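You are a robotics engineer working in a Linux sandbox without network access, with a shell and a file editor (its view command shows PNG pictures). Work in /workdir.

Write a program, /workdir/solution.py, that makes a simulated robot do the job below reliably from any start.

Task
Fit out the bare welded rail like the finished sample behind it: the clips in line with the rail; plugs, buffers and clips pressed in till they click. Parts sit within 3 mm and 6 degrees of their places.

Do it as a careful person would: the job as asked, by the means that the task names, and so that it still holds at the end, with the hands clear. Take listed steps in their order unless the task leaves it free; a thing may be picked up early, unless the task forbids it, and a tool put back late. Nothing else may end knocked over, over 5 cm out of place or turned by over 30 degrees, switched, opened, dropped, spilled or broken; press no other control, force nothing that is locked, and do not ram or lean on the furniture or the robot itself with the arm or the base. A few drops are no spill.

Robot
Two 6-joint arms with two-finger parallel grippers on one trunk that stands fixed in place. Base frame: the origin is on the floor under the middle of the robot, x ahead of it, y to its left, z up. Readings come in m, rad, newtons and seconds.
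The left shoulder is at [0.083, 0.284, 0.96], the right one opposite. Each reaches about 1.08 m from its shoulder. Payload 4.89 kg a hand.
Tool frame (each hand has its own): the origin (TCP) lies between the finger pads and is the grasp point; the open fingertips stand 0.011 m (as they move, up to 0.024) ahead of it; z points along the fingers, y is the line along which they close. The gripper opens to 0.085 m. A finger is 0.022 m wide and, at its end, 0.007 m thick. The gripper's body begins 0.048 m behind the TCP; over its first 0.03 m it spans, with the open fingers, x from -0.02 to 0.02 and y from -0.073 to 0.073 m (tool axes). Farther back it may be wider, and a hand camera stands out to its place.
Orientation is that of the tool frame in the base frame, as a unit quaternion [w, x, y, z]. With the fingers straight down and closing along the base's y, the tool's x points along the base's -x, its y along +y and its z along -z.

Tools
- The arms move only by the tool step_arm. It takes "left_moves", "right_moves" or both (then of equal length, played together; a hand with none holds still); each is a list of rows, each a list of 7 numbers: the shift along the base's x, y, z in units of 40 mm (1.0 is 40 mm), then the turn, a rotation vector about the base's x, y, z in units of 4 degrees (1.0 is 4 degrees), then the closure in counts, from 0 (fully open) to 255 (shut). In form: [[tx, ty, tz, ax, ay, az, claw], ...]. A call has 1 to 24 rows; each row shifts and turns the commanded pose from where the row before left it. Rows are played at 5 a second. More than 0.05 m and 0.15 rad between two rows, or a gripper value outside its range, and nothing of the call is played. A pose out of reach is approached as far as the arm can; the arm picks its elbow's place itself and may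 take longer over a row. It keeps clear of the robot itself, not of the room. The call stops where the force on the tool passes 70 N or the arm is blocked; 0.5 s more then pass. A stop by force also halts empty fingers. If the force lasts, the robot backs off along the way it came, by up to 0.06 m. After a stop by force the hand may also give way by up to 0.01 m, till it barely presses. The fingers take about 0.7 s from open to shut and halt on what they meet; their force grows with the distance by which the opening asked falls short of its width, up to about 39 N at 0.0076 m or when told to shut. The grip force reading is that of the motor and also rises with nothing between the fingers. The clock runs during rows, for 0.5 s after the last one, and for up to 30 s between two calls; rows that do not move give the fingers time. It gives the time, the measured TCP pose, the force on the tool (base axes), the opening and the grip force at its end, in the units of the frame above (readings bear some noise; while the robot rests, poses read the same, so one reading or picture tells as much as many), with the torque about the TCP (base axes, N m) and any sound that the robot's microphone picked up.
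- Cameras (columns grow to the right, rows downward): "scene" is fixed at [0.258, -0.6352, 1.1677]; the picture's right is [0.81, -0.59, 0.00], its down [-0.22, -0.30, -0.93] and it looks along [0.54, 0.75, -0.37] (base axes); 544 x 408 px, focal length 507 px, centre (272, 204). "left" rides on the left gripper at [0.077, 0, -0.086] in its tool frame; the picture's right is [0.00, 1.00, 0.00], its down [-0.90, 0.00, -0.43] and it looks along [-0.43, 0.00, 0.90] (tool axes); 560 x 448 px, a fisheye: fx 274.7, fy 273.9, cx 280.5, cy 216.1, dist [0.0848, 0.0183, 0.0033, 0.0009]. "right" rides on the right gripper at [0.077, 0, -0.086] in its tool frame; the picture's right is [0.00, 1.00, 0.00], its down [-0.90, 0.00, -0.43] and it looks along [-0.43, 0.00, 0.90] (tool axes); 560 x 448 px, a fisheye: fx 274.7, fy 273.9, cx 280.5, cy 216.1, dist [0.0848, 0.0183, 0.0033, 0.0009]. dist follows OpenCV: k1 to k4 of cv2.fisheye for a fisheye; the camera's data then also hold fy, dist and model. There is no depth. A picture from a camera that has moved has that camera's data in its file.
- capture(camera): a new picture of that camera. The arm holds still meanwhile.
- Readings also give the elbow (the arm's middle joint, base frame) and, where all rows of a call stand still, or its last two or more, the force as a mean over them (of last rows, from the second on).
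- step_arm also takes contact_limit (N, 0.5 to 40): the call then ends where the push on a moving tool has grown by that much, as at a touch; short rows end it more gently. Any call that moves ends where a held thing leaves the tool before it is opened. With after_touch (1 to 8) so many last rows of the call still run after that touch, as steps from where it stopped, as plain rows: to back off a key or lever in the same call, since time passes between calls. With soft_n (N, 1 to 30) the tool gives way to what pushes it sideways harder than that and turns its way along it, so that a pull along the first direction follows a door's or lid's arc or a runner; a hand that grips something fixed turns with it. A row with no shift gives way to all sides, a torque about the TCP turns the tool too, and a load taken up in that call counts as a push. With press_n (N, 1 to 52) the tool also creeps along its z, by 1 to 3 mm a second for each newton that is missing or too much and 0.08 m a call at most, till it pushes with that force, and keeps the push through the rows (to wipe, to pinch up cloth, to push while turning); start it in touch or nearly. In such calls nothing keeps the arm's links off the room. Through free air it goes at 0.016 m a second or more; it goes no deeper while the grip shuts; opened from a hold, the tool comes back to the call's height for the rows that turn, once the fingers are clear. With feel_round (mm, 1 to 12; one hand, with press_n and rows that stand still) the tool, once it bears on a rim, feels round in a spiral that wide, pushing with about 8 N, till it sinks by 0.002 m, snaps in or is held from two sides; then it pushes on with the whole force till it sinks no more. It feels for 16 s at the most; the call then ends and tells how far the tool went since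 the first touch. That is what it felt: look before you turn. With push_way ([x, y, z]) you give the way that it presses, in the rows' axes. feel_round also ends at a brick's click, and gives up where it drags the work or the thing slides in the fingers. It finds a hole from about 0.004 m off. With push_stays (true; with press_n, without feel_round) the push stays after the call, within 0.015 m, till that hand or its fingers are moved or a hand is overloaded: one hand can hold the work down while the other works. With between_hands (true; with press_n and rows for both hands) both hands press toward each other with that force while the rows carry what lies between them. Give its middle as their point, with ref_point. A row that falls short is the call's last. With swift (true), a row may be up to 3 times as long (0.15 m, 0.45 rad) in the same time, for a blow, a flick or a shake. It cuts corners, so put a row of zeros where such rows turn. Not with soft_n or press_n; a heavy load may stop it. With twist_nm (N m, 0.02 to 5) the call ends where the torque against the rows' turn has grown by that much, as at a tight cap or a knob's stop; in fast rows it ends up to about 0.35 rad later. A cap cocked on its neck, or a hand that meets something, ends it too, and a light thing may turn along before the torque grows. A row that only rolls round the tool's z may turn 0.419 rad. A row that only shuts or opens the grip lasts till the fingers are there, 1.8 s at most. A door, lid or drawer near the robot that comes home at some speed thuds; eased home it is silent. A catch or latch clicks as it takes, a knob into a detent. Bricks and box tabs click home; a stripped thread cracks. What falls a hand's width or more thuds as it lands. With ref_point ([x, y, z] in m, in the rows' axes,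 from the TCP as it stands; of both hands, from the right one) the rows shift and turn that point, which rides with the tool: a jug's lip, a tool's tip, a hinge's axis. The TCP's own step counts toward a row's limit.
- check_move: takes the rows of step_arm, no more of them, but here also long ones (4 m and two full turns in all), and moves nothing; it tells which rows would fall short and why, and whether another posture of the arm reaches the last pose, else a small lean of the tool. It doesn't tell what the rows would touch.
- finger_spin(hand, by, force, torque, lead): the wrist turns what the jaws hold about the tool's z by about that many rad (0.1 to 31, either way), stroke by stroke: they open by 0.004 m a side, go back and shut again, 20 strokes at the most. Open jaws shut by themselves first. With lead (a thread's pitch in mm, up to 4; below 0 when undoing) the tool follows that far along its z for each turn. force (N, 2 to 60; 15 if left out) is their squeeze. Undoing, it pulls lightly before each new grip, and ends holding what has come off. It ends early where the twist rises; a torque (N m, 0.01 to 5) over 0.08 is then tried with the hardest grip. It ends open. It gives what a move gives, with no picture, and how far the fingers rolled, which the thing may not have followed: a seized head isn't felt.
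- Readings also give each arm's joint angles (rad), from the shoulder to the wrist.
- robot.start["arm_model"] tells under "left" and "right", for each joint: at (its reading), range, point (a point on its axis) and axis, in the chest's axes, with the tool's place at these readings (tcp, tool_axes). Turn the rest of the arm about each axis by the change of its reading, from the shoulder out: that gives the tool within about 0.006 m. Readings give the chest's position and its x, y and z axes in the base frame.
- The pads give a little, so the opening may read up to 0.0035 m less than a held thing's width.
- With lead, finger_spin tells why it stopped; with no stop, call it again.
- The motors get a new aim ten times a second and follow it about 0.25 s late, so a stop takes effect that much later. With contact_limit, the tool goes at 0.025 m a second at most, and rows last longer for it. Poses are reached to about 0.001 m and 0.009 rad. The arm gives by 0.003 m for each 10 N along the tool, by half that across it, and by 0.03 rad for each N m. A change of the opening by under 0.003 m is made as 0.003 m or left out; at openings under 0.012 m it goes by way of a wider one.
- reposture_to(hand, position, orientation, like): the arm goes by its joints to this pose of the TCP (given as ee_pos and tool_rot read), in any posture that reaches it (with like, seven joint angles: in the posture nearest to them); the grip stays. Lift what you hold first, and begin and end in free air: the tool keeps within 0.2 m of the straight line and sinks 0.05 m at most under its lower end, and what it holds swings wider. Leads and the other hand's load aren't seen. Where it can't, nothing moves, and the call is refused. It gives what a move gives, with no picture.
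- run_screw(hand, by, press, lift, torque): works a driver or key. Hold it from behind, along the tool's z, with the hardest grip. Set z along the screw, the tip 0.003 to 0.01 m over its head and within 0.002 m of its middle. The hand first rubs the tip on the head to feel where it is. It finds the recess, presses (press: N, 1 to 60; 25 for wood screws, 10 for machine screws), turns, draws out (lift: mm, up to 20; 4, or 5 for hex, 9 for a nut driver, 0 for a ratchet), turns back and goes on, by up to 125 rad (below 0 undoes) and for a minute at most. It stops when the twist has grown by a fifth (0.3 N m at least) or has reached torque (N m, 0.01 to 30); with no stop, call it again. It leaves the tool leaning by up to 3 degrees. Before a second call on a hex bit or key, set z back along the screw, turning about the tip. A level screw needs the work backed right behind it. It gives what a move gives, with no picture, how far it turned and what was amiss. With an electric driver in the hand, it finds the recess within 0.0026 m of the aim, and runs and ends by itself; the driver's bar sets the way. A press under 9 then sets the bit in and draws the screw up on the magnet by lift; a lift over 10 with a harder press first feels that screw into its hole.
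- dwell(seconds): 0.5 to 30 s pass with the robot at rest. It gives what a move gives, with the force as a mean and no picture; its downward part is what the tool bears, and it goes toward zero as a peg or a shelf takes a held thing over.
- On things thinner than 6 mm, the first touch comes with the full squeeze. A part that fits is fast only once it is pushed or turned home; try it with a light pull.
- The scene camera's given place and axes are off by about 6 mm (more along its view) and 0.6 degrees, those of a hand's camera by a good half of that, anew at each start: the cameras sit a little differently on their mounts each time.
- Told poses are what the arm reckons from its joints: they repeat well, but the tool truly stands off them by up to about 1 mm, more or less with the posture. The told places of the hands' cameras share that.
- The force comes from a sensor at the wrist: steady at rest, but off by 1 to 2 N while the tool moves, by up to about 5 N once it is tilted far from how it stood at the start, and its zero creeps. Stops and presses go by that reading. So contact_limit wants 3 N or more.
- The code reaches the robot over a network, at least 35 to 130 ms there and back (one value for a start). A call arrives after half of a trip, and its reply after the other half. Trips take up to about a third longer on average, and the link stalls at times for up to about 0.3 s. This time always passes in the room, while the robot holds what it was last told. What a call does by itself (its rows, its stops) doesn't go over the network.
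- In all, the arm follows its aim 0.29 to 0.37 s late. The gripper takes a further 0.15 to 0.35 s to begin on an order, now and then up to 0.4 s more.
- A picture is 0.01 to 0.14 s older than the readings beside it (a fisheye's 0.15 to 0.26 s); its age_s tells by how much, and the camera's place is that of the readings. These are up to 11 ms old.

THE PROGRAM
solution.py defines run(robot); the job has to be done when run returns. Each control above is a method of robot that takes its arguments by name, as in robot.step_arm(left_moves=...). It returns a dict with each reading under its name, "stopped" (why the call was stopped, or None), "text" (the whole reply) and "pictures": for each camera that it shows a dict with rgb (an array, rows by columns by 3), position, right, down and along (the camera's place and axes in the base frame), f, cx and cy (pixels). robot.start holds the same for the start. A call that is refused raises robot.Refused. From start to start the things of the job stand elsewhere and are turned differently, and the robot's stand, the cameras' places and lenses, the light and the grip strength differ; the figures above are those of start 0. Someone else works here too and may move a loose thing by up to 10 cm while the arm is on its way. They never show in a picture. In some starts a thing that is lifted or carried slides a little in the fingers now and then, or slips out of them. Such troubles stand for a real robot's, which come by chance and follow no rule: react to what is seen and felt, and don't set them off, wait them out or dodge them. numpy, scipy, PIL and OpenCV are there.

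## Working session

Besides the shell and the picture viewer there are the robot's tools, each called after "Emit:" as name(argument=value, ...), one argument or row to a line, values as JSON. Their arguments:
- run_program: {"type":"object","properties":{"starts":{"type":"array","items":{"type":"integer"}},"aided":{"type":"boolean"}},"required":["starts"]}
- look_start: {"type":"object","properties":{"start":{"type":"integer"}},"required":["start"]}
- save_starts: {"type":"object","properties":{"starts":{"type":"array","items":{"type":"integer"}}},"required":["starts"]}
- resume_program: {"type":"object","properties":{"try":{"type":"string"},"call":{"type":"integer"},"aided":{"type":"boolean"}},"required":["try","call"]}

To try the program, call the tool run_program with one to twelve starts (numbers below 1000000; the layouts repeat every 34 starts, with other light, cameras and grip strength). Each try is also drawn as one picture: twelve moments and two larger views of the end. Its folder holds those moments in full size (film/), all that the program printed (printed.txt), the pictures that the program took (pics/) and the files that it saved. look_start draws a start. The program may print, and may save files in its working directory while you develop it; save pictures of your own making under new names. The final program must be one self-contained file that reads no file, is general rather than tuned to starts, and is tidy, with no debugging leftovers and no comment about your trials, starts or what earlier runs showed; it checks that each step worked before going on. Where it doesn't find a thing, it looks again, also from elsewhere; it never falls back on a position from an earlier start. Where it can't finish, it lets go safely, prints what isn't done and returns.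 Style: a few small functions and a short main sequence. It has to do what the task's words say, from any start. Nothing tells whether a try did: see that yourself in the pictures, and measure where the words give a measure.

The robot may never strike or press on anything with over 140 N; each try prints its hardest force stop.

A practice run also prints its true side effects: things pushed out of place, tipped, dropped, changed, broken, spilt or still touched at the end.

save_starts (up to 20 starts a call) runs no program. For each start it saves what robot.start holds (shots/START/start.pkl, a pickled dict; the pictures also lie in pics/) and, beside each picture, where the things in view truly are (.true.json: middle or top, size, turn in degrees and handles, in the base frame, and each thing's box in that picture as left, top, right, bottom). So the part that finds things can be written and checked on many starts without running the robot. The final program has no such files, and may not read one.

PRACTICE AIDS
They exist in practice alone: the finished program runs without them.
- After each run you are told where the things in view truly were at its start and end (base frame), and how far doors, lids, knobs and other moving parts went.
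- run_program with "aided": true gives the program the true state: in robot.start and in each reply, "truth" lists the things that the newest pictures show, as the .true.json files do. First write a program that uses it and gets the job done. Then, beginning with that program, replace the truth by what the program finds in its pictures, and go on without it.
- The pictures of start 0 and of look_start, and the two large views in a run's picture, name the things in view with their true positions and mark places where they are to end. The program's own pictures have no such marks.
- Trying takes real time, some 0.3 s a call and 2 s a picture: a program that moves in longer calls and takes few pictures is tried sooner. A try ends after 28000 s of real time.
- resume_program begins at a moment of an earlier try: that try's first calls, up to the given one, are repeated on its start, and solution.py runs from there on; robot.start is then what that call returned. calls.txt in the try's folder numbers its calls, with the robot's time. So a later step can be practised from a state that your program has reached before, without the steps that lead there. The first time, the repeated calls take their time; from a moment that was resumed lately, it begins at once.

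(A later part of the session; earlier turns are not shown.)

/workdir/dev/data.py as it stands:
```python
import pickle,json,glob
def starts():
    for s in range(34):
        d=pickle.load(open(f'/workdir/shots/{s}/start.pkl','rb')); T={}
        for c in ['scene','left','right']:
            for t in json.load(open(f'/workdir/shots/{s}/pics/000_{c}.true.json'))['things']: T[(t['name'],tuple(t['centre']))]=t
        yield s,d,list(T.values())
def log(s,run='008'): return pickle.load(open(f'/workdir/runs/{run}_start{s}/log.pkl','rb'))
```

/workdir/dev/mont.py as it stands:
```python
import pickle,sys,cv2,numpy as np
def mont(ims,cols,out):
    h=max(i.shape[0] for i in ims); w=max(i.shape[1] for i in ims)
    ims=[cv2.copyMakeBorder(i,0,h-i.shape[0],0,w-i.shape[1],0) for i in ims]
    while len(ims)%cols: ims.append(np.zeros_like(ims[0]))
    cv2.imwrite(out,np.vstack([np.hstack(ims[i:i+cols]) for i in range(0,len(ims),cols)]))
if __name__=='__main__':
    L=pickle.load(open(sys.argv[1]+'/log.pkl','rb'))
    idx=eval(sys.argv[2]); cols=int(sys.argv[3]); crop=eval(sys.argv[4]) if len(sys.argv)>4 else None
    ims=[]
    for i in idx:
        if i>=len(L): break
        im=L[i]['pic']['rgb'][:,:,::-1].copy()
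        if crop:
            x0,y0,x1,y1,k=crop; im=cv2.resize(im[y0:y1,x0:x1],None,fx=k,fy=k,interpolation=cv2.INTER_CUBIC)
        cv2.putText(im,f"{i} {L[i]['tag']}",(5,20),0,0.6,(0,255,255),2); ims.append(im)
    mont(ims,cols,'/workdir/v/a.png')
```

Emit:
run_program(
  starts=[37,41,43,45,48,51],
  aided=true,
)

```text
start 37: the program ran to its end; ended at 951 s after 396 calls; force stops 0; side effects: none; picture: runs/013_start37/film.png
truly, at the start (base frame, m): welded rail middle [0.985, -0.022, 0.79], turned -97.0 degrees; collar bush middle [0.738, -0.024, 0.763], turned -43.0 degrees; collar bush middle [0.863, -0.033, 0.763], turned 21.0 degrees; tube plug middle [0.864, -0.216, 0.751], turned 63.0 degrees; rubber buffer middle [0.863, 0.257, 0.751], turned 137.0 degrees; cable clip middle [0.761, 0.147, 0.763], turned -81.0 degrees; tube plug middle [0.735, -0.352, 0.751], turned -174.0 degrees; rubber buffer middle [0.886, 0.079, 0.751], turned 130.0 degrees; cable clip middle [0.806, 0.01, 0.749], turned -67.0 degrees; clip block middle [0.757, 0.172, 0.749], turned -81.0 degrees; bush block middle [0.8, -0.15, 0.761], turned -90.0 degrees
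truly, at the end (base frame, m): welded rail middle [0.984, -0.026, 0.79], turned -97.0 degrees; collar bush middle [0.993, 0.039, 0.767], turned -65.0 degrees; collar bush middle [0.977, -0.111, 0.791], turned 91.0 degrees; tube plug middle [0.963, -0.195, 0.838], turned 83.0 degrees; rubber buffer middle [0.987, -0.004, 0.784], turned 135.0 degrees; cable clip middle [0.982, -0.048, 0.785], turned -97.0 degrees; tube plug middle [0.856, -0.094, 0.751], turned -129.0 degrees; rubber buffer middle [0.976, -0.092, 0.784], turned -23.0 degrees; cable clip middle [0.932, -0.02, 0.751], turned 103.0 degrees
3s] sighted [0, 1, 4, 5] [985.  -23.  780.1] -96.9 err [1.  0.  0.1] y-97 t0
[235 551s] hover buffer [856.1 111.9 751. ] tilt 90 x 23 err [-0.9  1.9  0. ] y-157 t90
[235 551s] move left cost 3.3 pick az -67 lean 12 -> None [ 720. -120.] az -90 lean 12 short 0.0
[241 564s] gripped w 20.6 off [-0.6 -0.6  0.4] f [-0.1  0.3  2. ]
[251 587s] hover buffer [ 722.2 -124.   751. ] tilt 90 x 0 err [ 1.2 -0.   0. ] y-180 t90
[251 587s] move right cost 3.1 pick az -90 lean -37 -> [66.  0.  0.] [977.  -88.5] az -7 lean 53 short 5.0
[257 598s] gripped w 20.6 off [0.1 0.3 0.6] f [1.5 1.9 0.3]
[260 604s] sighted [] [1030.8  -31.7  780. ] -96.7 err [46.8 -8.7  0. ] y-97 t0 HELD err [ 0.8 -0.9 -0.1] y-43 t1
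Trouble: the rail has moved
[272 627s] sighted [0, 1, 4, 5] [985.3 -22.8 780.2] -97.0 err [1.3 0.2 0.2] y-97 t0
[274 636s] hover buffer [ 722.2 -124.3  751. ] tilt 90 x 0 err [0.2 0.7 0. ] y-180 t90
[274 636s] move right cost 2.1 pick az -90 lean -37 -> [66.  0.  0.] [977.3 -88.3] az 8 lean 53 short 5.3
[280 648s] gripped w 20.3 off [ 0.4  0.4 -0.2] f [1.  1.7 0.3]
[283 655s] sighted [0, 1, 4, 5] [985.  -24.  779.9] -96.8 err [ 1.  -1.  -0.1] y-97 t0 HELD err [ 0.2 -0.6 -1.8] y-27 t0
[289 662s] peck [0. 0.] depth 4.2 off [-0.   0.2] f [-0.5  0.7  4.6] tq [ 5.  2. 12.]
[296 678s] sighted [0, 1, 5] [985.9 -24.1 781. ] -96.9 err [ 1.9 -1.1  1. ] y-97 t0
[303 700s] touch right az 23 lean 37 height 1.3
[307 704s] pressed [-3.1 -1.1 22. ] click True
[313 720s] hover bush [736.  -22.9 763. ] tilt 0 x 1 err [-2.   1.1  0. ] y-43 t0
[313 720s] move left cost 1.2 pick az -29 lean 45 -> [-66.  -0.  -0.] [993.8  41.4] az -52 lean 45 short 0.0
[319 732s] gripped w 24.1 off [ 0.4 -0.2  0.1] f [0.1 1.5 2. ]
[322 736s] sighted [0, 1] [983.4 -21.6 779.9] -97.1 err [-1.6  1.4 -0.1] y-97 t0 HELD err [-2.   2.2 -0.1] y-65 t1
[328 745s] peck [0. 0.] depth 35.8 off [-0.4  0.5] f [-0.2  0.8  2.1] tq [  9.  17. -13.]
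[335 763s] hover bush [863.5 -34.3 763. ] tilt 0 x 2 err [ 0.5 -1.3  0. ] y21 t0
[335 763s] move right cost 1.8 pick az 17 lean 45 -> [110.   0.   0.] [ 969.8 -130.7] az -22 lean 45 short 2.2
[341 774s] gripped w 24.8 off [-0.8 -0.2 -0. ] f [-0.2 -1.   1.5]
[344 778s] sighted [5] [984.9 -24.1 780. ] -97.1 err [-0.1 -1.1  0. ] y-97 t0 HELD err [-0.2 -1.5 -0.3] y-14 t1
[349 786s] peck [0. 0.] depth 33.8 off [0.  0.4] f [-0.4  1.2  0.2] tq [ 17. -10.  18.]
[357 797s] touch right az -22 lean 45 height -0.8
Giving up: the search found nothing more
Not done: plug, clip
END t=950 cpu=199

start 41: the program ran to its end; ended at 796 s after 383 calls; force stops 0; side effects: none; picture: runs/013_start41/film.png
truly, at the start (base frame, m): welded rail middle [0.993, -0.063, 0.79], turned 103.0 degrees; collar bush middle [0.793, -0.06, 0.763], turned -81.0 degrees; collar bush middle [0.72, 0.019, 0.763], turned 124.0 degrees; tube plug middle [0.793, -0.356, 0.751], turned -110.0 degrees; rubber buffer middle [0.916, 0.201, 0.751], turned -66.0 degrees; cable clip middle [0.862, 0.051, 0.749], turned 65.0 degrees; tube plug middle [0.749, -0.25, 0.751], turned -31.0 degrees; rubber buffer middle [0.861, 0.291, 0.751], turned -79.0 degrees; cable clip middle [0.805, -0.003, 0.749], turned 109.0 degrees; clip block middle [0.8, 0.15, 0.749], turned -90.0 degrees; bush block middle [0.8, -0.15, 0.761], turned -90.0 degrees
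truly, at the end (base frame, m): welded rail middle [0.992, -0.063, 0.79], turned 103.0 degrees; collar bush middle [0.967, 0.045, 0.767], turned -33.0 degrees; collar bush middle [1.008, -0.127, 0.767], turned 118.0 degrees; tube plug middle [1.031, -0.229, 0.813], turned -77.0 degrees; rubber buffer middle [0.997, -0.085, 0.784], turned -155.0 degrees; cable clip middle [0.987, -0.042, 0.785], turned 103.0 degrees; tube plug middle [0.953, 0.102, 0.838], turned 13.0 degrees; rubber buffer middle [0.977, 0.001, 0.784], turned 152.0 degrees; cable clip middle [1.017, -0.17, 0.785], turned 103.0 degrees
 ] y11 t90
[259 534s] move left cost 3.1 pick az -79 lean -37 -> [66.  0.  0.] [976.8   0.7] az -2 lean 53 short 5.0
[265 545s] gripped w 20.4 off [-0.1  0.2 -0.3] f [ 1.4 -0.6  1. ]
[269 554s] sighted [] [1022.9  -36.5  780. ] 101.9 err [30.9 26.5  0. ] y103 t0 HELD err [-0.1 -0.1 -1.1] y167 t0
Trouble: the rail has moved
[282 582s] sighted [1, 4, 5] [992.4 -62.9 780.1] 103.1 err [0.4 0.1 0.1] y103 t0
[284 589s] hover buffer [862.5 291.6 751. ] tilt 90 x 11 err [-0.5  0.6  0. ] y11 t90
[284 589s] move left cost 2.1 pick az -79 lean -37 -> [66.  0.  0.] [977.4   1.4] az -2 lean 53 short 5.0
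[290 600s] gripped w 20.4 off [-0.6 -0.3 -0.1] f [ 1.2 -0.1  1. ]
[294 610s] sighted [] [1021.3  -22.2  780. ] 102.3 err [29.3 40.8  0. ] y103 t0 HELD err [ 0.2  0.3 -0.7] y167 t0
Trouble: the rail has moved
[308 646s] sighted [1, 4, 5] [991.8 -63.8 780. ] 103.3 err [-0.2 -0.8  0. ] y103 t0
[311 658s] hover buffer [861.5 292.  751. ] tilt 90 x 11 err [-0.5  1.   0. ] y11 t90
[311 658s] move left cost 2.8 pick az -79 lean -37 -> [66.  0.  0.] [976.6   0.5] az -17 lean 53 short 5.0
[317 669s] gripped w 20.4 off [-0.3  0.4  0.1] f [ 1.2 -0.7  0.7]
[321 679s] sighted [1, 4, 5] [990.8 -63.4 779.4] 103.0 err [-1.2 -0.4 -0.6] y103 t0 HELD err [-0.8  0.4 -1. ] y153 t1
[327 687s] peck [0. 0.] depth 5.6 off [-0.1  0.5] f [ 1.  -1.5  3.4] tq [32. 48. 15.]
[333 696s] touch left az -17 lean 53 height 2.5
[337 701s] pressed [-0.9  0.4 21.3] click True
[343 716s] hover bush [718.5  18.2 763. ] tilt 0 x 4 err [-1.5 -0.8  0. ] y124 t0
[343 716s] move right cost 1.6 pick az 19 lean 45 -> [-66.  -0.  -0.] [1005.6 -127.7] az 13 lean 45 short 0.0
[346 726s] gripped w 24.1 off [-0.3 -0.1 -0.1] f [-1.1  0.4  0. ]
[349 730s] sighted [1, 5] [991.4 -63.1 779.9] 103.0 err [-0.6 -0.1 -0.1] y103 t0 HELD err [-1.1 -0.   0.1] y118 t1
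[355 741s] peck [0. 0.] depth 35.8 off [0.3 0.3] f [-1.   0.4  0. ] tq [-5. -2. -7.]
[360 747s] hover bush [791.4 -59.8 763. ] tilt 0 x -5 err [-1.6  0.2  0. ] y-81 t0
[360 747s] move right cost 1.7 pick az 10 lean 37 -> [110.   0.   0.] [966.7  44. ] az 58 lean 37 short 0.0
[366 758s] gripped w 24.8 off [-0.4 -0.   0.1] f [-0.4  0.3  0.5]
[369 762s] sighted [5] [991.5 -63.7 780. ] 103.0 err [-0.5 -0.7 -0. ] y103 t0 HELD err [-0.9 -0.5  0.1] y-33 t0
[375 773s] peck [0. 0.] depth 35.3 off [-0.3  0.3] f [-0.5  1.9 -1.7] tq [-17.  -9. -15.]
[382 790s] sighted [] [991.5 -63.7 780. ] 103.0 err [-0.5 -0.7 -0. ] y103 t0
The rail is fitted out like the sample.
END t=796 cpu=104

start 43: the program ran to its end; ended at 544 s after 286 calls; force stops 0; side effects: none; picture: runs/013_start43/film.png
truly, at the start (base frame, m): welded rail middle [0.954, -0.036, 0.79], turned 89.0 degrees; collar bush middle [0.807, 0.043, 0.763], turned 1.0 degrees; collar bush middle [0.8, -0.203, 0.763], turned 160.0 degrees; tube plug middle [0.955, -0.334, 0.751], turned 37.0 degrees; rubber buffer middle [0.827, 0.116, 0.751], turned -32.0 degrees; cable clip middle [0.717, 0.178, 0.763], turned -67.0 degrees; tube plug middle [0.71, -0.245, 0.751], turned 38.0 degrees; rubber buffer middle [0.779, -0.009, 0.751], turned -51.0 degrees; cable clip middle [0.855, -0.019, 0.749], turned -107.0 degrees; clip block middle [0.708, 0.201, 0.749], turned -67.0 degrees; bush block middle [0.75, -0.1, 0.761], turned -90.0 degrees
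truly, at the end (base frame, m): welded rail middle [0.953, -0.035, 0.79], turned 89.0 degrees; collar bush middle [0.955, 0.075, 0.767], turned 32.0 degrees; collar bush middle [0.952, -0.101, 0.767], turned -148.0 degrees; tube plug middle [0.956, 0.135, 0.838], turned 89.0 degrees; rubber buffer middle [0.952, -0.057, 0.784], turned -147.0 degrees; cable clip middle [0.953, -0.013, 0.785], turned -91.0 degrees; tube plug middle [0.95, -0.205, 0.813], turned 89.0 degrees; rubber buffer middle [0.954, 0.031, 0.784], turned 117.0 degrees; cable clip middle [0.951, -0.145, 0.785], turned 89.0 degrees
HELD err [ 0.1 -0.6 -0.8] y-147 t0
[169 329s] peck [0. 0.] depth 6.0 off [-0.1  0.1] f [-0.4  1.2  0. ] tq [-15.  -7. -14.]
[174 337s] touch right az 44 lean 37 height 2.4
[178 341s] pressed [ 0.  -0.3 21.2] click True
[184 359s] hover buffer [778.9  -7.6 751. ] tilt 90 x 39 err [-0.1  1.4  0. ] y-51 t90
[184 359s] move left cost 4.2 pick az -51 lean -0 -> None [760. 360.] az -60 lean -0 short 0.0
[190 371s] gripped w 20.8 off [ 0.   0.1 -0.3] f [ 0.6 -0.7  0.7]
[198 385s] hover buffer [766.5 359.8 751. ] tilt 90 x 30 err [-0.5  0.8  0. ] y30 t90
[198 385s] move left cost 2.1 pick az -60 lean -37 -> [66.  0.  0.] [952.9  29.9] az -31 lean 53 short 5.0
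[204 395s] gripped w 20.8 off [-0.5 -0.2 -0.3] f [-1.7 -0.2  0.5]
[208 404s] sighted [1, 4, 5] [952.8 -34.3 779.4] 88.8 err [-0.2  0.7 -0.6] y89 t0 HELD err [ 0.1  0.9 -0.8] y120 t1
[212 410s] peck [0. 0.] depth 5.2 off [-0.5 -0.1] f [ 3.1  0.4 -0.5] tq [ -8.  24. -20.]
[220 422s] touch left az -31 lean 37 height 2.4
[224 426s] pressed [-3.3  0.3 21.7] click True
[230 440s] hover bush [ 799.1 -203.1  763. ] tilt 0 x 8 err [-0.9 -0.1  0. ] y160 t0
[230 440s] move right cost 0.5 pick az 8 lean 37 -> [-66.  -0.  -0.] [ 951.4 -100.3] az 59 lean 37 short 0.0
[236 450s] gripped w 24.8 off [0.6 0.4 0.7] f [-0.7 -0.1  0.7]
[239 454s] sighted [1] [952.5 -36.3 780. ] 88.8 err [-0.5 -1.3 -0. ] y89 t0 HELD err [-1.3 -1.8 -0.3] y-148 t0
[245 464s] peck [0. 0.] depth 35.5 off [ 0.  -0.5] f [-0.9  1.4  0.4] tq [-27.  -9. -14.]
[250 471s] hover bush [806.1  41.3 763. ] tilt 0 x -1 err [-0.9 -1.7  0. ] y1 t0
[250 471s] move right cost 1.4 pick az 44 lean 37 -> [110.   0.   0.] [954.9  73.7] az 44 lean 37 short 0.0
[256 480s] gripped w 24.0 off [-0.1 -0.6  0.6] f [-1.4  0.9  1.4]
[257 482s] STOP/HEARD stopped in row 2 (right hand): the held thing left the tool; the commanded pose is now the measured one None
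Trouble: the bush has slipped out of the fingers
[265 508s] hover bush [804.7  41.3 763. ] tilt 0 x -5 err [-1.3 -0.7  0. ] y0 t0
[265 508s] move right cost 1.4 pick az 10 lean 37 -> [110.   0.   0.] [954.9  73.7] az 44 lean 37 short 0.0
[271 518s] gripped w 24.3 off [ 0.3 -0.5 -0.1] f [0.1 0.5 1.1]
[274 521s] sighted [5] [951.2 -36.5 780. ] 88.8 err [-1.8 -1.5 -0. ] y89 t0 HELD err [-1.1 -1.2  0.1] y33 t0
[280 531s] peck [0. 0.] depth 35.0 off [0.3 0.3] f [-1.1  1.   0.8] tq [-23.  -8. -13.]
[285 537s] sighted [] [951.2 -36.5 780. ] 88.8 err [-1.8 -1.5 -0. ] y89 t0
The rail is fitted out like the sample.
END t=544 cpu=78

start 45: the program ran to its end; ended at 535 s after 291 calls; force stops 0; side effects: none; picture: runs/013_start45/film.png
truly, at the start (base frame, m): welded rail middle [0.852, 0.011, 0.79], turned -91.0 degrees; collar bush middle [0.938, 0.108, 0.763], turned 27.0 degrees; collar bush middle [0.769, -0.13, 0.763], turned -132.0 degrees; tube plug middle [0.766, -0.228, 0.751], turned 73.0 degrees; rubber buffer middle [0.775, 0.221, 0.751], turned -5.0 degrees; cable clip middle [0.678, 0.159, 0.763], turned -86.0 degrees; tube plug middle [0.747, -0.413, 0.751], turned 90.0 degrees; rubber buffer middle [0.783, -0.026, 0.751], turned 159.0 degrees; cable clip middle [0.759, 0.164, 0.749], turned 109.0 degrees; clip block middle [0.676, 0.184, 0.749], turned -86.0 degrees; bush block middle [0.7, -0.1, 0.761], turned -90.0 degrees
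truly, at the end (base frame, m): welded rail middle [0.851, 0.009, 0.79], turned -91.0 degrees; collar bush middle [0.852, 0.075, 0.767], turned -18.0 degrees; collar bush middle [0.849, -0.101, 0.767], turned -57.0 degrees; tube plug middle [0.854, 0.179, 0.813], turned 89.0 degrees; rubber buffer middle [0.851, 0.031, 0.784], turned -60.0 degrees; cable clip middle [0.851, -0.013, 0.785], turned -91.0 degrees; tube plug middle [0.848, -0.161, 0.838], turned 88.0 degrees; rubber buffer middle [0.85, -0.057, 0.784], turned -166.0 degrees; cable clip middle [0.853, 0.119, 0.785], turned 87.0 degrees
.0
[179 320s] gripped w 20.7 off [-0.6  0.2  0.4] f [3.2 0.8 0.2]
[181 322s] STOP/HEARD stopped in row 4 (left hand): the held thing left the tool; the commanded pose is now the measured one None
Trouble: the left arm did not arrive: stopped in row 4 (left hand): the held thing left the tool; the commanded pose is now the measured one
[188 338s] hover buffer [820.9 293.8 751. ] tilt 90 x -153 err [-0.1 -0.2  0. ] y28 t90
[188 338s] move left cost 1.2 pick az -243 lean -37 -> [-22.  -0.  -0.] [851.5  31.1] az -16 lean 53 short 5.0
[194 350s] gripped w 20.7 off [ 0.2  0.2 -0.5] f [-1.8 -0.2 -0.4]
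[198 360s] sighted [1, 2, 4, 5] [851.5   9.7 780. ] -91.2 err [0.5 0.7 0. ] y-91 t0 HELD err [0.  0.1 0.3] y-60 t1
[204 369s] peck [0. 0.] depth 6.0 off [ 0.3 -0.1] f [-1.3  0.2 -2. ] tq [ -7. -35.   1.]
[212 381s] touch left az -16 lean 12 height 2.2
[216 386s] pressed [-4.6  1.6 24.2] click True
[220 390s] hover buffer [782.5 -26.2 751. ] tilt 90 x -112 err [-0.5 -0.2  0. ] y159 t90
[220 390s] move left cost 3.3 pick az -22 lean 37 -> [66.  0.  0.] [850.1 -56.3] az -166 lean -53 short 5.0
[226 401s] gripped w 20.7 off [-0.   0.6  0.2] f [-1.7 -0.1 -1.7]
[230 411s] sighted [1] [851.7   9.7 780. ] -91.2 err [0.7 0.7 0. ] y-91 t0 HELD err [0.2 0.1 0.2] y-166 t0
[236 419s] peck [0. 0.] depth 5.9 off [-0.2 -0.3] f [ 0.1  0.9 -2.9] tq [  5. -34. -10.]
[246 442s] touch right az 14 lean 12 height 2.0
[250 446s] pressed [-5.3 -2.2 23.7] click True
[254 451s] hover bush [ 768.6 -131.1  763. ] tilt 0 x -1 err [-0.4 -1.1  0. ] y-132 t0
[254 451s] move right cost 0.2 pick az 14 lean 12 -> [110.   0.   0.] [ 849.3 -100.2] az 89 lean 12 short 0.0
[257 462s] gripped w 24.8 off [-0.1 -0.4  0.2] f [-0.8 -0.5  1.9]
[260 467s] sighted [1] [852.2   7.4 780. ] -91.3 err [ 1.2 -1.6 -0. ] y-91 t0 HELD err [ 1.2 -0.6  0.1] y-57 t1
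[263 474s] peck [0. 0.] depth 35.2 off [-0.4  0.3] f [0.  0.6 1.5] tq [-3.  0. -1.]
[269 489s] hover bush [937. 108. 763.] tilt 0 x 0 err [-1.  0.  0.] y27 t0
[269 489s] move left cost 0.3 pick az -15 lean 24 -> [-66.  -0.  -0.] [853.7  73.4] az -61 lean 24 short 0.0
[275 499s] gripped w 24.4 off [-0.5  0.4  0.3] f [-0.7  0.  -1. ]
[278 503s] sighted [1] [850.5  10.1 780. ] -91.2 err [-0.5  1.1 -0. ] y-91 t0 HELD err [-0.6  1.3  0.1] y-19 t1
[284 513s] peck [0. 0.] depth 35.7 off [-0.1 -0.6] f [-1.2 -0.7 -0.9] tq [  9. -15.  10.]
[290 527s] sighted [] [850.5  10.1 780. ] -91.2 err [-0.5  1.1 -0. ] y-91 t0
The rail is fitted out like the sample.
END t=534 cpu=66

start 48: the program ran to its end; ended at 707 s after 302 calls; force stops 0; side effects: none; picture: runs/013_start48/film.png
truly, at the start (base frame, m): welded rail middle [0.939, -0.022, 0.79], turned -95.0 degrees; collar bush middle [0.857, -0.007, 0.763], turned 129.0 degrees; collar bush middle [0.824, -0.293, 0.763], turned -135.0 degrees; tube plug middle [0.839, -0.182, 0.751], turned -134.0 degrees; rubber buffer middle [0.786, 0.283, 0.751], turned 11.0 degrees; cable clip middle [0.755, 0.1, 0.763], turned -91.0 degrees; tube plug middle [0.77, -0.416, 0.751], turned 65.0 degrees; rubber buffer middle [0.788, 0.033, 0.754], turned 18.0 degrees; cable clip middle [0.859, -0.112, 0.749], turned 59.0 degrees; clip block middle [0.755, 0.125, 0.749], turned -91.0 degrees; bush block middle [0.75, -0.15, 0.761], turned -90.0 degrees
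truly, at the end (base frame, m): welded rail middle [0.936, -0.022, 0.79], turned -95.0 degrees; collar bush middle [0.942, 0.043, 0.767], turned 83.0 degrees; collar bush middle [0.928, -0.132, 0.767], turned -176.0 degrees; tube plug middle [0.923, -0.192, 0.838], turned 176.0 degrees; rubber buffer middle [0.938, -0.001, 0.784], turned 100.0 degrees; cable clip middle [0.935, -0.044, 0.785], turned -95.0 degrees; tube plug middle [0.95, 0.147, 0.813], turned 86.0 degrees; rubber buffer middle [0.788, 0.033, 0.754], turned 18.0 degrees; cable clip middle [0.945, 0.087, 0.785], turned 85.0 degrees

[122 229s] hover clip [682.9   2.5 749. ] tilt 90 x 150 err [-0.1 -1.5  0. ] y150 t90
[122 229s] move left cost 1.0 pick az 60 lean -45 -> [-110.   -0.   -0.] [946.5  87.9] az -5 lean 45 short 3.6
[127 238s] gripped w 22.1 off [-0.1  0.  -0.1] f [-1.2 -0.7  1.3]
[130 245s] sighted [0, 1, 2, 4] [936.4 -23.1 780.3] -94.7 err [-0.6 -1.1  0.3] y-95 t0 HELD err [-0.4 -0.4 -1.6] y85 t0
[136 253s] peck [0. 0.] depth 7.5 off [-0.5  0.5] f [-0.6  0.4 -0.8] tq [-12.  -4. -10.]
[141 261s] touch left az -5 lean 37 height -3.0
[146 267s] pressed [-2.1  0.8 25.9] click True
[151 277s] hover buffer [785.4 282.2 751. ] tilt 90 x 101 err [-0.6 -0.8  0. ] y11 t90
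[151 277s] move left cost 2.2 pick az 11 lean -0 -> None [800. 280.] az 60 lean -0 short 0.0
[157 290s] gripped w 20.7 off [ 0.3  0.  -0.6] f [0.4 0.  0.9]
[165 303s] hover buffer [797.4 284.2 751. ] tilt 90 x 150 err [ 0.4 -1.8  0. ] y150 t90
[165 303s] move left cost 1.1 pick az 60 lean -37 -> [-22.  -0.  -0.] [938.2  -1.2] az -50 lean 53 short 5.0
[171 313s] gripped w 20.7 off [-0.7  0.1 -0.2] f [-1.4 -0.5  1.3]
[175 322s] sighted [1, 2, 4, 5] [935.8 -23.  780.1] -94.7 err [-0.2 -1.   0.1] y-95 t0 HELD err [-0.5 -0.5 -0.3] y103 t1
[181 331s] peck [0. 0.] depth 6.0 off [0.2 0.3] f [-1.6  0.2 -0.6] tq [ -9. -15.  12.]
[189 342s] touch left az -35 lean 37 height 1.9
[194 348s] pressed [-1.2  0.2 26.7] click True
[199 356s] hover buffer [790.   30.6 753.2] tilt 180 x 3 err [ 2.  -2.4 -0.8] y18 t121
Trouble: no way to take the buffer
[211 402s] hover bush [855.9  -7.5 763. ] tilt 0 x -4 err [-1.1 -0.5  0. ] y129 t0
[211 402s] move left cost 0.7 pick az -19 lean 45 -> [-66.  -0.  -0.] [941.2  42.8] az -65 lean 45 short 0.0
[217 412s] gripped w 24.8 off [0.1 0.1 0.6] f [-0.6  1.   0.3]
[220 417s] sighted [1, 5] [936.3 -22.6 780.1] -94.7 err [ 0.3 -0.6  0.1] y-95 t0 HELD err [-0.5  0.7 -0. ] y83 t1
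[225 426s] peck [0. 0.] depth 35.5 off [-0.3  0.2] f [-1.8 -0.1 -0.4] tq [ -7. -20.  15.]
[232 444s] hover bush [ 822.3 -293.1  763. ] tilt 0 x 7 err [-1.7 -0.1  0. ] y-135 t0
[232 444s] move right cost 0.5 pick az 7 lean 37 -> [110.   0.   0.] [ 927.2 -132.3] az -35 lean 37 short 0.0
[238 454s] gripped w 24.8 off [ 0.5 -0.2  0.2] f [-0.7  0.4 -0.7]
[241 459s] sighted [4, 5] [935.7 -22.4 780. ] -94.7 err [-0.3 -0.4  0. ] y-95 t0 HELD err [-1.6  0.5  0.2] y-177 t1
[247 469s] peck [0. 0.] depth 35.5 off [0.3 0.4] f [-0.4  0.9 -1. ] tq [-12.  -7. -11.]
Giving up: the search found nothing more
Not done: buffer
END t=707 cpu=165

start 51: the program ran to its end; ended at 759 s after 358 calls; force stops 0; side effects: none; picture: runs/013_start51/film.png
truly, at the start (base frame, m): welded rail middle [1.051, 0.066, 0.79], turned -113.0 degrees; collar bush middle [0.807, 0.126, 0.763], turned 162.0 degrees; collar bush middle [0.878, -0.314, 0.763], turned -173.0 degrees; tube plug middle [0.851, -0.017, 0.751], turned -161.0 degrees; rubber buffer middle [0.788, 0.242, 0.751], turned 114.0 degrees; cable clip middle [0.889, 0.172, 0.763], turned -79.0 degrees; tube plug middle [0.908, -0.235, 0.751], turned 91.0 degrees; rubber buffer middle [0.889, 0.049, 0.751], turned -76.0 degrees; cable clip middle [0.899, 0.123, 0.763], turned -79.0 degrees; bush block middle [0.85, -0.15, 0.761], turned -90.0 degrees
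truly, at the end (base frame, m): welded rail middle [1.051, 0.066, 0.79], turned -113.0 degrees; collar bush middle [1.077, 0.127, 0.767], turned 150.0 degrees; collar bush middle [1.009, -0.035, 0.767], turned -164.0 degrees; tube plug middle [0.985, -0.091, 0.838], turned 157.0 degrees; rubber buffer middle [1.026, 0.005, 0.784], turned 146.0 degrees; cable clip middle [1.043, 0.046, 0.785], turned -113.0 degrees; tube plug middle [1.117, 0.223, 0.813], turned 68.0 degrees; rubber buffer middle [1.06, 0.086, 0.784], turned 131.0 degrees; cable clip middle [1.094, 0.167, 0.785], turned -113.0 degrees
2s] hover buffer [887.8  51.4 751. ] tilt 90 x 14 err [-1.2  2.4  0. ] y-76 t90
[181 322s] move left cost 4.3 pick az -76 lean 24 -> None [800. 400.] az -60 lean 24 short 0.0
[187 335s] gripped w 20.8 off [ 0.2 -0.6 -0.2] f [0.9 0.5 0.5]
[195 349s] hover buffer [806.  399.9 751. ] tilt 90 x 30 err [-1.   0.9  0. ] y30 t90
[195 349s] move left cost 3.0 pick az -60 lean -37 -> [-22.  -0.  -0.] [1059.3   86.2] az -23 lean 53 short 5.0
[201 359s] gripped w 20.8 off [-0.  -0.6  0. ] f [-0.7 -0.5 -0.5]
[205 366s] sighted [1, 2, 5] [1050.1   66.1  778.5] -113.0 err [-0.9  0.1 -1.5] y-113 t0 HELD err [-1.4  0.8 -0.5] y127 t0
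[211 375s] peck [0. 0.] depth 2.3 off [-0.2  0. ] f [-3.3  2.4  5.5] tq [-17. -13.  -2.]
[215 379s] peck [-1.4  0. ] depth 5.4 off [ 0.2 -0.3] f [0.  3.2 1.5] tq [-11. -16.   3.]
[223 391s] touch left az -23 lean 53 height 2.3
[226 394s] pressed [-2.4  1.5 14.7] click True
[230 401s] hover bush [804.4 126.9 763. ] tilt 0 x 1 err [-2.6  0.9  0. ] y162 t0
[230 401s] move left cost 2.9 pick az -14 lean 53 -> [-66.  -0.  -0.] [1075.8  126.8] az -23 lean 53 short 0.0
[233 409s] gripped w 24.3 off [-0.3  0.1  0.2] f [-0.9  0.8  1.1]
[236 413s] sighted [1, 5] [1049.4   66.3  778.7] -112.9 err [-1.6  0.3 -1.3] y-113 t0 HELD err [-3.4  1.2 -0.6] y151 t1
[242 422s] peck [0. 0.] depth -0.9 off [0.6 0.1] f [-0.8  1.8  1.3] tq [-15.  -4.  -4.]
[248 431s] peck [-1.4  0. ] depth 34.9 off [-0.1  0. ] f [-1.7  1.1  2.6] tq [-13. -19.   4.]
[255 449s] hover bush [ 877.3 -313.3  763. ] tilt 0 x -1 err [-0.7  0.7  0. ] y-173 t0
[255 449s] move right cost 4.1 pick az -1 lean -0 -> None [ 800. -240.] az 0 lean -0 short 0.0
[261 461s] gripped w 25.0 off [-0.4 -0.5  0.4] f [-0.3 -0.3  0.6]
[271 482s] hover bush [ 798.3 -237.9  763. ] tilt 0 x -1 err [-2.7  2.1  0. ] y-172 t0
[271 482s] move left cost 3.0 pick az -46 lean 45 -> [110.   0.   0.] [1006.6  -35. ] az -38 lean 45 short 2.2
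[277 493s] gripped w 24.3 off [0.  0.1 0.3] f [-0.5  1.8  1.3]
[280 498s] sighted [5] [1048.8   67.1  780. ] -112.9 err [-2.2  1.1 -0. ] y-113 t0 HELD err [-3.   1.6 -0.4] y-165 t1
[286 508s] peck [0. 0.] depth 34.0 off [0.2 0.8] f [-0.8  2.   0.1] tq [-19.  -5.  -3.]
[294 519s] touch left az -38 lean 53 height -0.8
[298 530s] sighted [1] [1057.3   62.5  780. ] -113.0 err [ 6.3 -3.5  0. ] y-113 t0
[317 602s] hover bush [1080.3  125.5  763. ] tilt 0 x -9 err [ 3.3 -1.5 -4. ] y150 t0
Trouble: no way to take the bush
Giving up: the search found nothing more
Not done: bush
END t=759 cpu=139
```

```bash
cd /workdir; cut -c1-190 runs/013_start37/printed.txt | head -75
```

```text
[14 34s] sighted [0, 1, 2, 3, 4, 5] [985.9 -21.8 780.4] -96.8 err [0.9 0.2 0.4] y-97 t0
[14 34s] surveyed stand rail clip block bush block bush bush buffer buffer plug plug clip clip | plugNone plugNone clip0 bush1 buffer2 clip3 buffer4 bush5
[16 47s] hover plug [ 864.8 -217.5  751.2] tilt 0 x 63 err [ 0.8 -1.5  0.2] y63 t0
[16 47s] move right cost 0.4 pick az -27 lean 24 -> [170.   0.  60.] [ 965.8 -190.6] az -7 lean 24 short 0.0
[22 58s] gripped w 39.9 off [-0.   0.3 -0.3] f [-1.  -0.8  0.8]
[25 61s] sighted [0, 1, 2, 3, 4, 5] [985.1 -23.3 780.1] -96.9 err [ 0.1 -1.3  0.1] y-97 t0 HELD err [ 1.1 -1.   0.3] y84 t1
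[31 69s] peck [0. 0.] depth 11.6 off [ 0.3 -0.1] f [-0.1 -0.4  0.2] tq [ 8. -1.  8.]
[39 78s] pressed [-1.1  0.2 43.4] click True
[48 97s] hover plug [ 735.1 -350.4  751.2] tilt 0 x 7 err [0.1 1.6 0.2] y-174 t0
[48 97s] move left cost 1.9 pick az -83 lean 45 -> [-170.    0.   30.] [1005.5  145.5] az -7 lean 45 short 0.0
[54 107s] gripped w 39.9 off [ 0.4 -0.   0.3] f [-0.1 -0.5  1.3]
[56 112s] STOP/HEARD stopped in row 15 (left hand): the held thing left the tool; the commanded pose is now the measured one None
Trouble: the left arm did not arrive: stopped in row 15 (left hand): the held thing left the tool; the commanded pose is now the measured one
[70 155s] hover clip [808.1  10.5 749. ] tilt 90 x -67 err [2.1 0.5 0. ] y-67 t90
[70 155s] move left cost 1.2 pick az -157 lean -37 -> [-110.   -0.   -0.] [998.3  85.9] az -7 lean 53 short 3.6
[76 166s] gripped w 22.0 off [0.1 0.4 0.7] f [0.7 2.6 1.5]
[78 171s] STOP/HEARD stopped in row 14 (left hand): the held thing left the tool; the commanded pose is now the measured one None
Trouble: the left arm did not arrive: stopped in row 14 (left hand): the held thing left the tool; the commanded pose is now the measured one
[87 200s] hover clip [761.4 146.5 763. ] tilt 0 x 99 err [ 0.4 -0.5  0. ] y-81 t0
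[87 200s] move right cost 1.0 pick az 9 lean 45 -> [22.  0.  0.] [982.5 -45.1] az -7 lean 45 short 0.0
[93 214s] gripped w 22.0 off [ 1.   0.3 -0.6] f [-0.4 -0.4  1.1]
[96 220s] sighted [0, 1, 2, 3, 4, 5] [984.8 -23.9 780.3] -96.9 err [ 0.8 -1.9  0.3] y-97 t0 HELD err [ 0.1 -1.2  0.1] y-97 t1
[102 227s] peck [0. 0.] depth 6.2 off [0.4 0.3] f [-0.9 -0.4  1.3] tq [ 9. -1. 13.]
[106 231s] pressed [-2.9 -0.5 17.8] click True
[115 252s] hover buffer [864.9 255.8 751. ] tilt 90 x -133 err [ 1.9 -1.2  0. ] y137 t90
[115 252s] move left cost 1.7 pick az -223 lean -37 -> [-22.  -0.  -0.] [987.4  -2.1] az -52 lean 53 short 5.0
[121 262s] gripped w 20.6 off [-0.3  1.2 -0.2] f [0.9 0.4 2. ]
[125 273s] sighted [0, 1, 2, 4, 5] [983.7 -22.1 779.5] -97.4 err [-0.3  0.9 -0.5] y-97 t0 HELD err [ 0.1 -0.2 -2.2] y132 t0
[131 281s] peck [0. 0.] depth 5.2 off [ 0.1 -0.4] f [0.1 0.  1.9] tq [ 14.  18. -14.]
[158 354s] touch left az -22 lean 53 height 2.0
[163 359s] pressed [-0.9 -0.1 25.9] click True
[169 375s] hover buffer [887.6  77.6 751. ] tilt 90 x -140 err [ 1.6 -1.4  0. ] y130 t90
[169 375s] move left cost 3.3 pick az -230 lean -37 -> [66.  0.  0.] [975.2 -87.5] az -7 lean 53 short 5.0
[175 388s] gripped w 20.6 off [-0.2  0.5  0.2] f [0.3 0.7 1.6]
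[179 395s] sighted [] [1029.8  -25.5  780. ] -96.5 err [45.8 -2.5  0. ] y-97 t0 HELD err [-0.2 -0.3 -2.2] y172 t0
Trouble: the rail has moved
[192 422s] sighted [0, 1, 4, 5] [985.1 -23.8 781.6] -97.0 err [ 1.1 -0.8  1.6] y-97 t0
[194 428s] hover buffer [884.7  75.  751. ] tilt 90 x -141 err [ 1.7 -1.   0. ] y-141 t90
[194 428s] move left cost 3.4 pick az -231 lean -37 -> [66.  0.  0.] [977.1 -89.3] az -7 lean 53 short 5.0
[199 440s] gripped w 20.6 off [ 0.2  0.1 -0.1] f [0.3 1.3 1.8]
[203 448s] sighted [] [1027.6  -64.4  780. ] -97.6 err [ 43.6 -41.4   0. ] y-97 t0 HELD err [-0.1  0.2 -1.8] y144 t0
Trouble: the rail has moved
[216 480s] sighted [0, 1, 4, 5] [986.7 -22.3 780.9] -97.1 err [2.7 0.7 0.9] y-97 t0
[220 498s] hover buffer [885.   75.1 751. ] tilt 90 x -141 err [ 2.  -1.9  0. ] y-141 t90
[220 498s] move left cost 3.4 pick az -231 lean -37 -> [66.  0.  0.] [978.6 -87.7] az -7 lean 53 short 5.0
[223 508s] gripped w 20.3 off [-0.2  0.1 -0.1] f [0.7 0.6 2.4]
[227 516s] sighted [] [1026.8  -64.1  780. ] -97.4 err [ 42.8 -41.1   0. ] y-97 t0 HELD err [-0.3  0.3 -2.7] y140 t1
Trouble: the rail has moved
[229 523s] STOP/HEARD stopped in row 22 (left hand): the held thing left the tool; the commanded pose is now the measured one None
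[232 533s] sighted [0, 1, 4, 5] [985.  -23.  780.1] -96.9 err [1.  0.  0.1] y-97 t0
[235 551s] hover buffer [856.1 111.9 751. ] tilt 90 x 23 err [-0.9  1.9  0. ] y-157 t90
[235 551s] move left cost 3.3 pick az -67 lean 12 -> None [ 720. -120.] az -90 lean 12 short 0.0
[241 564s] gripped w 20.6 off [-0.6 -0.6  0.4] f [-0.1  0.3  2. ]
[251 587s] hover buffer [ 722.2 -124.   751. ] tilt 90 x 0 err [ 1.2 -0.   0. ] y-180 t90
[251 587s] move right cost 3.1 pick az -90 lean -37 -> [66.  0.  0.] [977.  -88.5] az -7 lean 53 short 5.0
[257 598s] gripped w 20.6 off [0.1 0.3 0.6] f [1.5 1.9 0.3]
[260 604s] sighted [] [1030.8  -31.7  780. ] -96.7 err [46.8 -8.7  0. ] y-97 t0 HELD err [ 0.8 -0.9 -0.1] y-43 t1
Trouble: the rail has moved
[272 627s] sighted [0, 1, 4, 5] [985.3 -22.8 780.2] -97.0 err [1.3 0.2 0.2] y-97 t0
[274 636s] hover buffer [ 722.2 -124.3  751. ] tilt 90 x 0 err [0.2 0.7 0. ] y-180 t90
[274 636s] move right cost 2.1 pick az -90 lean -37 -> [66.  0.  0.] [977.3 -88.3] az 8 lean 53 short 5.3
[280 648s] gripped w 20.3 off [ 0.4  0.4 -0.2] f [1.  1.7 0.3]
[283 655s] sighted [0, 1, 4, 5] [985.  -24.  779.9] -96.8 err [ 1.  -1.  -0.1] y-97 t0 HELD err [ 0.2 -0.6 -1.8] y-27 t0
[289 662s] peck [0. 0.] depth 4.2 off [-0.   0.2] f [-0.5  0.7  4.6] tq [ 5.  2. 12.]
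[296 678s] sighted [0, 1, 5] [985.9 -24.1 781. ] -96.9 err [ 1.9 -1.1  1. ] y-97 t0
[303 700s] touch right az 23 lean 37 height 1.3
[307 704s] pressed [-3.1 -1.1 22. ] click True
[313 720s] hover bush [736.  -22.9 763. ] tilt 0 x 1 err [-2.   1.1  0. ] y-43 t0
[313 720s] move left cost 1.2 pick az -29 lean 45 -> [-66.  -0.  -0.] [993.8  41.4] az -52 lean 45 short 0.0
[319 732s] gripped w 24.1 off [ 0.4 -0.2  0.1] f [0.1 1.5 2. ]
[322 736s] sighted [0, 1] [983.4 -21.6 779.9] -97.1 err [-1.6  1.4 -0.1] y-97 t0 HELD err [-2.   2.2 -0.1] y-65 t1
[328 745s] peck [0. 0.] depth 35.8 off [-0.4  0.5] f [-0.2  0.8  2.1] tq [  9.  17. -13.]
[335 763s] hover bush [863.5 -34.3 763. ] tilt 0 x 2 err [ 0.5 -1.3  0. ] y21 t0
[335 763s] move right cost 1.8 pick az 17 lean 45 -> [110.   0.   0.] [ 969.8 -130.7] az -22 lean 45 short 2.2
[341 774s] gripped w 24.8 off [-0.8 -0.2 -0. ] f [-0.2 -1.   1.5]
```

View /workdir/runs/013_start37/film.png

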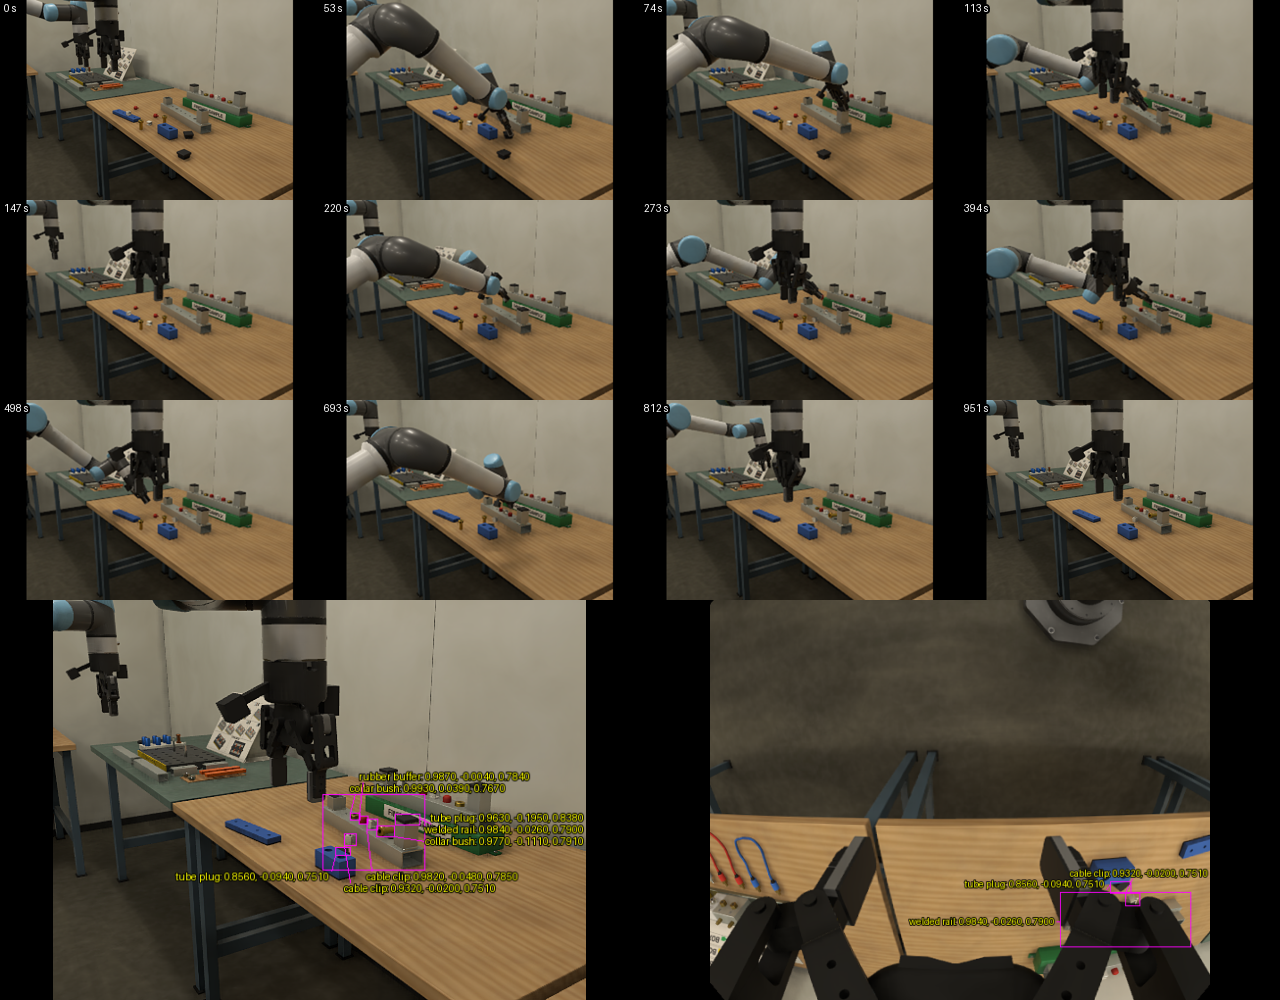

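```bash
cd /workdir; cat dev/pv.py dev/lib.py; ls runs/013_start37/ runs/013_start37/film; ls runs/013_start37/pics | grep png | tr '\n' ' '; tail -12 runs/013_start37/printed.txt | cut -c1-200; sed -n 340,362p runs/013_start37/calls.txt | cut -c1-200
```

```text
# pv.py RUNDIR calls... : pictures of a run by call number
from lib import *
L=pickle.load(open(f'/workdir/runs/{sys.argv[1]}/log.pkl','rb')); ims=[]
for c in sys.argv[2:]:
    l=[l for l in L if l['cam'] and l['tag']==c][0]; im=l['pic']['rgb'][...,::-1].copy(); cv2.putText(im,c+' '+l['cam'],(5,20),0,.6,(0,255,255),1); ims.append(im)
mont(ims,3,'../v/a.png')
import sys,glob,pickle,time,json
for f in sorted(glob.glob('/workdir/src/[a-y]_*.py')): exec(compile(open(f).read(),f,'exec'))
import data
from mont import mont
np.set_printoptions(suppress=True,precision=2,linewidth=170)
def toolof(r,h):
    q=r[h+'_tool_rot']; return frame(r[h+'_ee_pos'],Rotation.from_quat([*q[1:],q[0]]).as_matrix())
def viewof(l,mount=np.eye(4)):
    h=l['cam']; return View(l['pic'],toolof(l['read'],h),l['read'][h+'_grip_width'],mount)
def startview(s,h,mount=np.eye(4)):
    d=pickle.load(open(f'/workdir/shots/{s}/start.pkl','rb')); return View(d['pictures'][h],toolof(d,h),d[h+'_grip_width'],mount)
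def mvec(m): return np.r_[m[:3,3]*1000,Rotation.from_matrix(m[:3,:3]).as_rotvec()*1000]
def calib(L,h):
    L=[l for l in L if l['cam']==h and l['read'][h+'_grip_width']>.08]
    l=dict(L[0]); l['pic']=dict(l['pic'],rgb=np.max([k['pic']['rgb'] for k in L],0)); return calibrate(viewof(l),.085)
NAME={'plug':'tube plug','bush':'collar bush','buffer':'rubber buffer','clip':'cable clip','rail':'welded rail'}
def match(t,T):
    n=NAME.get(t.kind.name,t.kind.name); c=[k for k in T if k['name']==n]
    if not c: return None,None
    k=min(c,key=lambda k:np.linalg.norm(np.array(k['centre'])-t.middle())); return k,(t.middle()-k['centre'])*1000
def tilt(t): return np.degrees(np.arccos(np.clip(t.pose[2,2],-1,1)))
def yawof(t):
    a=t.pose[:3,0] if abs(t.pose[2,0])<.5 and not(t.kind is BUFFER) else t.pose[:3,2]; return np.degrees(bearing(a))
def draw(v,things,k=1):
    im=cv2.resize(v.rgb[...,::-1].astype(np.uint8),None,fx=k,fy=k,interpolation=cv2.INTER_CUBIC)
    for t in things:
        for s in t.solids():
            if np.ptp(s,axis=0).max()>.06 and len(s)==8:
                for a in range(8):
                    for b in range(a):
                        if bin(a^b).count('1')==1: cv2.polylines(im,[((v.project(np.linspace(s[a],s[b],12))+.5)*k-.5).round().astype(np.int32)],False,(0,255,255),1)
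            else: cv2.polylines(im,[cv2.convexHull((((v.project(s)+.5)*k-.5)*16).round().astype(np.int32))],True,(0,255,0),1,cv2.LINE_AA,4)
    return im
def report(b,T):
    out=[]
    for t in b.things:
        k,e=match(t,T)
        if k is None: out.append(f"{t.kind.name} {t.pose[:3,3]} {yawof(t):.0f}"); continue
        per={'plug':90,'bush':1e-9,'buffer':360,'rail':360}.get(t.kind.name,180); dy=(yawof(t)-k['yaw']+per/2)%per-per/2
        out.append(f"{t.kind.name} {np.linalg.norm(e):.1f}"+(f" y{dy:.0f}" if abs(dy)>4 else '')+(f" T{tilt(t):.0f}/{k['tilt']}" if abs(tilt(t)-k['tilt'])>15 else ''))
    return '; '.join(out)
runs/013_start37/:
calls.txt
film
film.png
log.pkl
pics
printed.txt
solution.py

runs/013_start37/film:
00_0s.png
01_53s.png
02_74s.png
03_113s.png
04_147s.png
05_220s.png
06_273s.png
07_394s.png
08_498s.png
09_693s.png
10_812s.png
11_951s.png
000_left.png 000_right.png 000_scene.png 005_left.png 007_left.png 012_right.png 015_right.png 018_right.png 021_right.png 032_right.png 061_left.png 080_right.png 085_right.png 090_left.png 106_left.png 111_right.png 122_right.png 143_left.png 154_left.png 168_left.png 171_right.png 175_left.png 177_left.png 180_right.png 184_right.png 204_left.png 215_left.png 226_left.png 229_left.png 231_left.png 241_left.png 253_left.png 255_left.png 259_left.png 267_left.png 273_right.png 276_left.png 294_right.png 303_right.png 314_right.png 316_right.png 318_right.png 328_right.png 341_left.png 359_left.png 369_left.png 382_right.png 392_right.png 411_left.png 416_right.png 420_left.png 424_right.png 426_right.png 429_left.png 432_right.png 436_left.png 440_left.png 445_right.png [319 732s] gripped w 24.1 off [ 0.4 -0.2  0.1] f [0.1 1.5 2. ]
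[322 736s] sighted [0, 1] [983.4 -21.6 779.9] -97.1 err [-1.6  1.4 -0.1] y-97 t0 HELD err [-2.   2.2 -0.1] y-65 t1
[328 745s] peck [0. 0.] depth 35.8 off [-0.4  0.5] f [-0.2  0.8  2.1] tq [  9.  17. -13.]
[335 763s] hover bush [863.5 -34.3 763. ] tilt 0 x 2 err [ 0.5 -1.3  0. ] y21 t0
[335 763s] move right cost 1.8 pick az 17 lean 45 -> [110.   0.   0.] [ 969.8 -130.7] az -22 lean 45 short 2.2
[341 774s] gripped w 24.8 off [-0.8 -0.2 -0. ] f [-0.2 -1.   1.5]
[344 778s] sighted [5] [984.9 -24.1 780. ] -97.1 err [-0.1 -1.1  0. ] y-97 t0 HELD err [-0.2 -1.5 -0.3] y-14 t1
[349 786s] peck [0. 0.] depth 33.8 off [0.  0.4] f [-0.4  1.2  0.2] tq [ 17. -10.  18.]
[357 797s] touch right az -22 lean 45 height -0.8
Giving up: the search found nothing more
Not done: plug, clip
END t=950 cpu=199
340 772.6 s step_arm
341 774.0 s step_arm
342 775.1 s step_arm
343 777.8 s step_arm
344 777.9 s capture
345 779.7 s step_arm
346 780.8 s step_arm
347 781.9 s step_arm
348 782.9 s step_arm
349 786.2 s step_arm
350 787.4 s step_arm
351 788.5 s step_arm
352 789.7 s step_arm
353 791.5 s step_arm
354 792.6 s step_arm
355 793.6 s step_arm
356 794.7 s step_arm
357 797.1 s step_arm
358 798.4 s step_arm
359 806.4 s step_arm
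360 811.9 s step_arm
361 813.8 s step_arm
362 813.9 s capture
```

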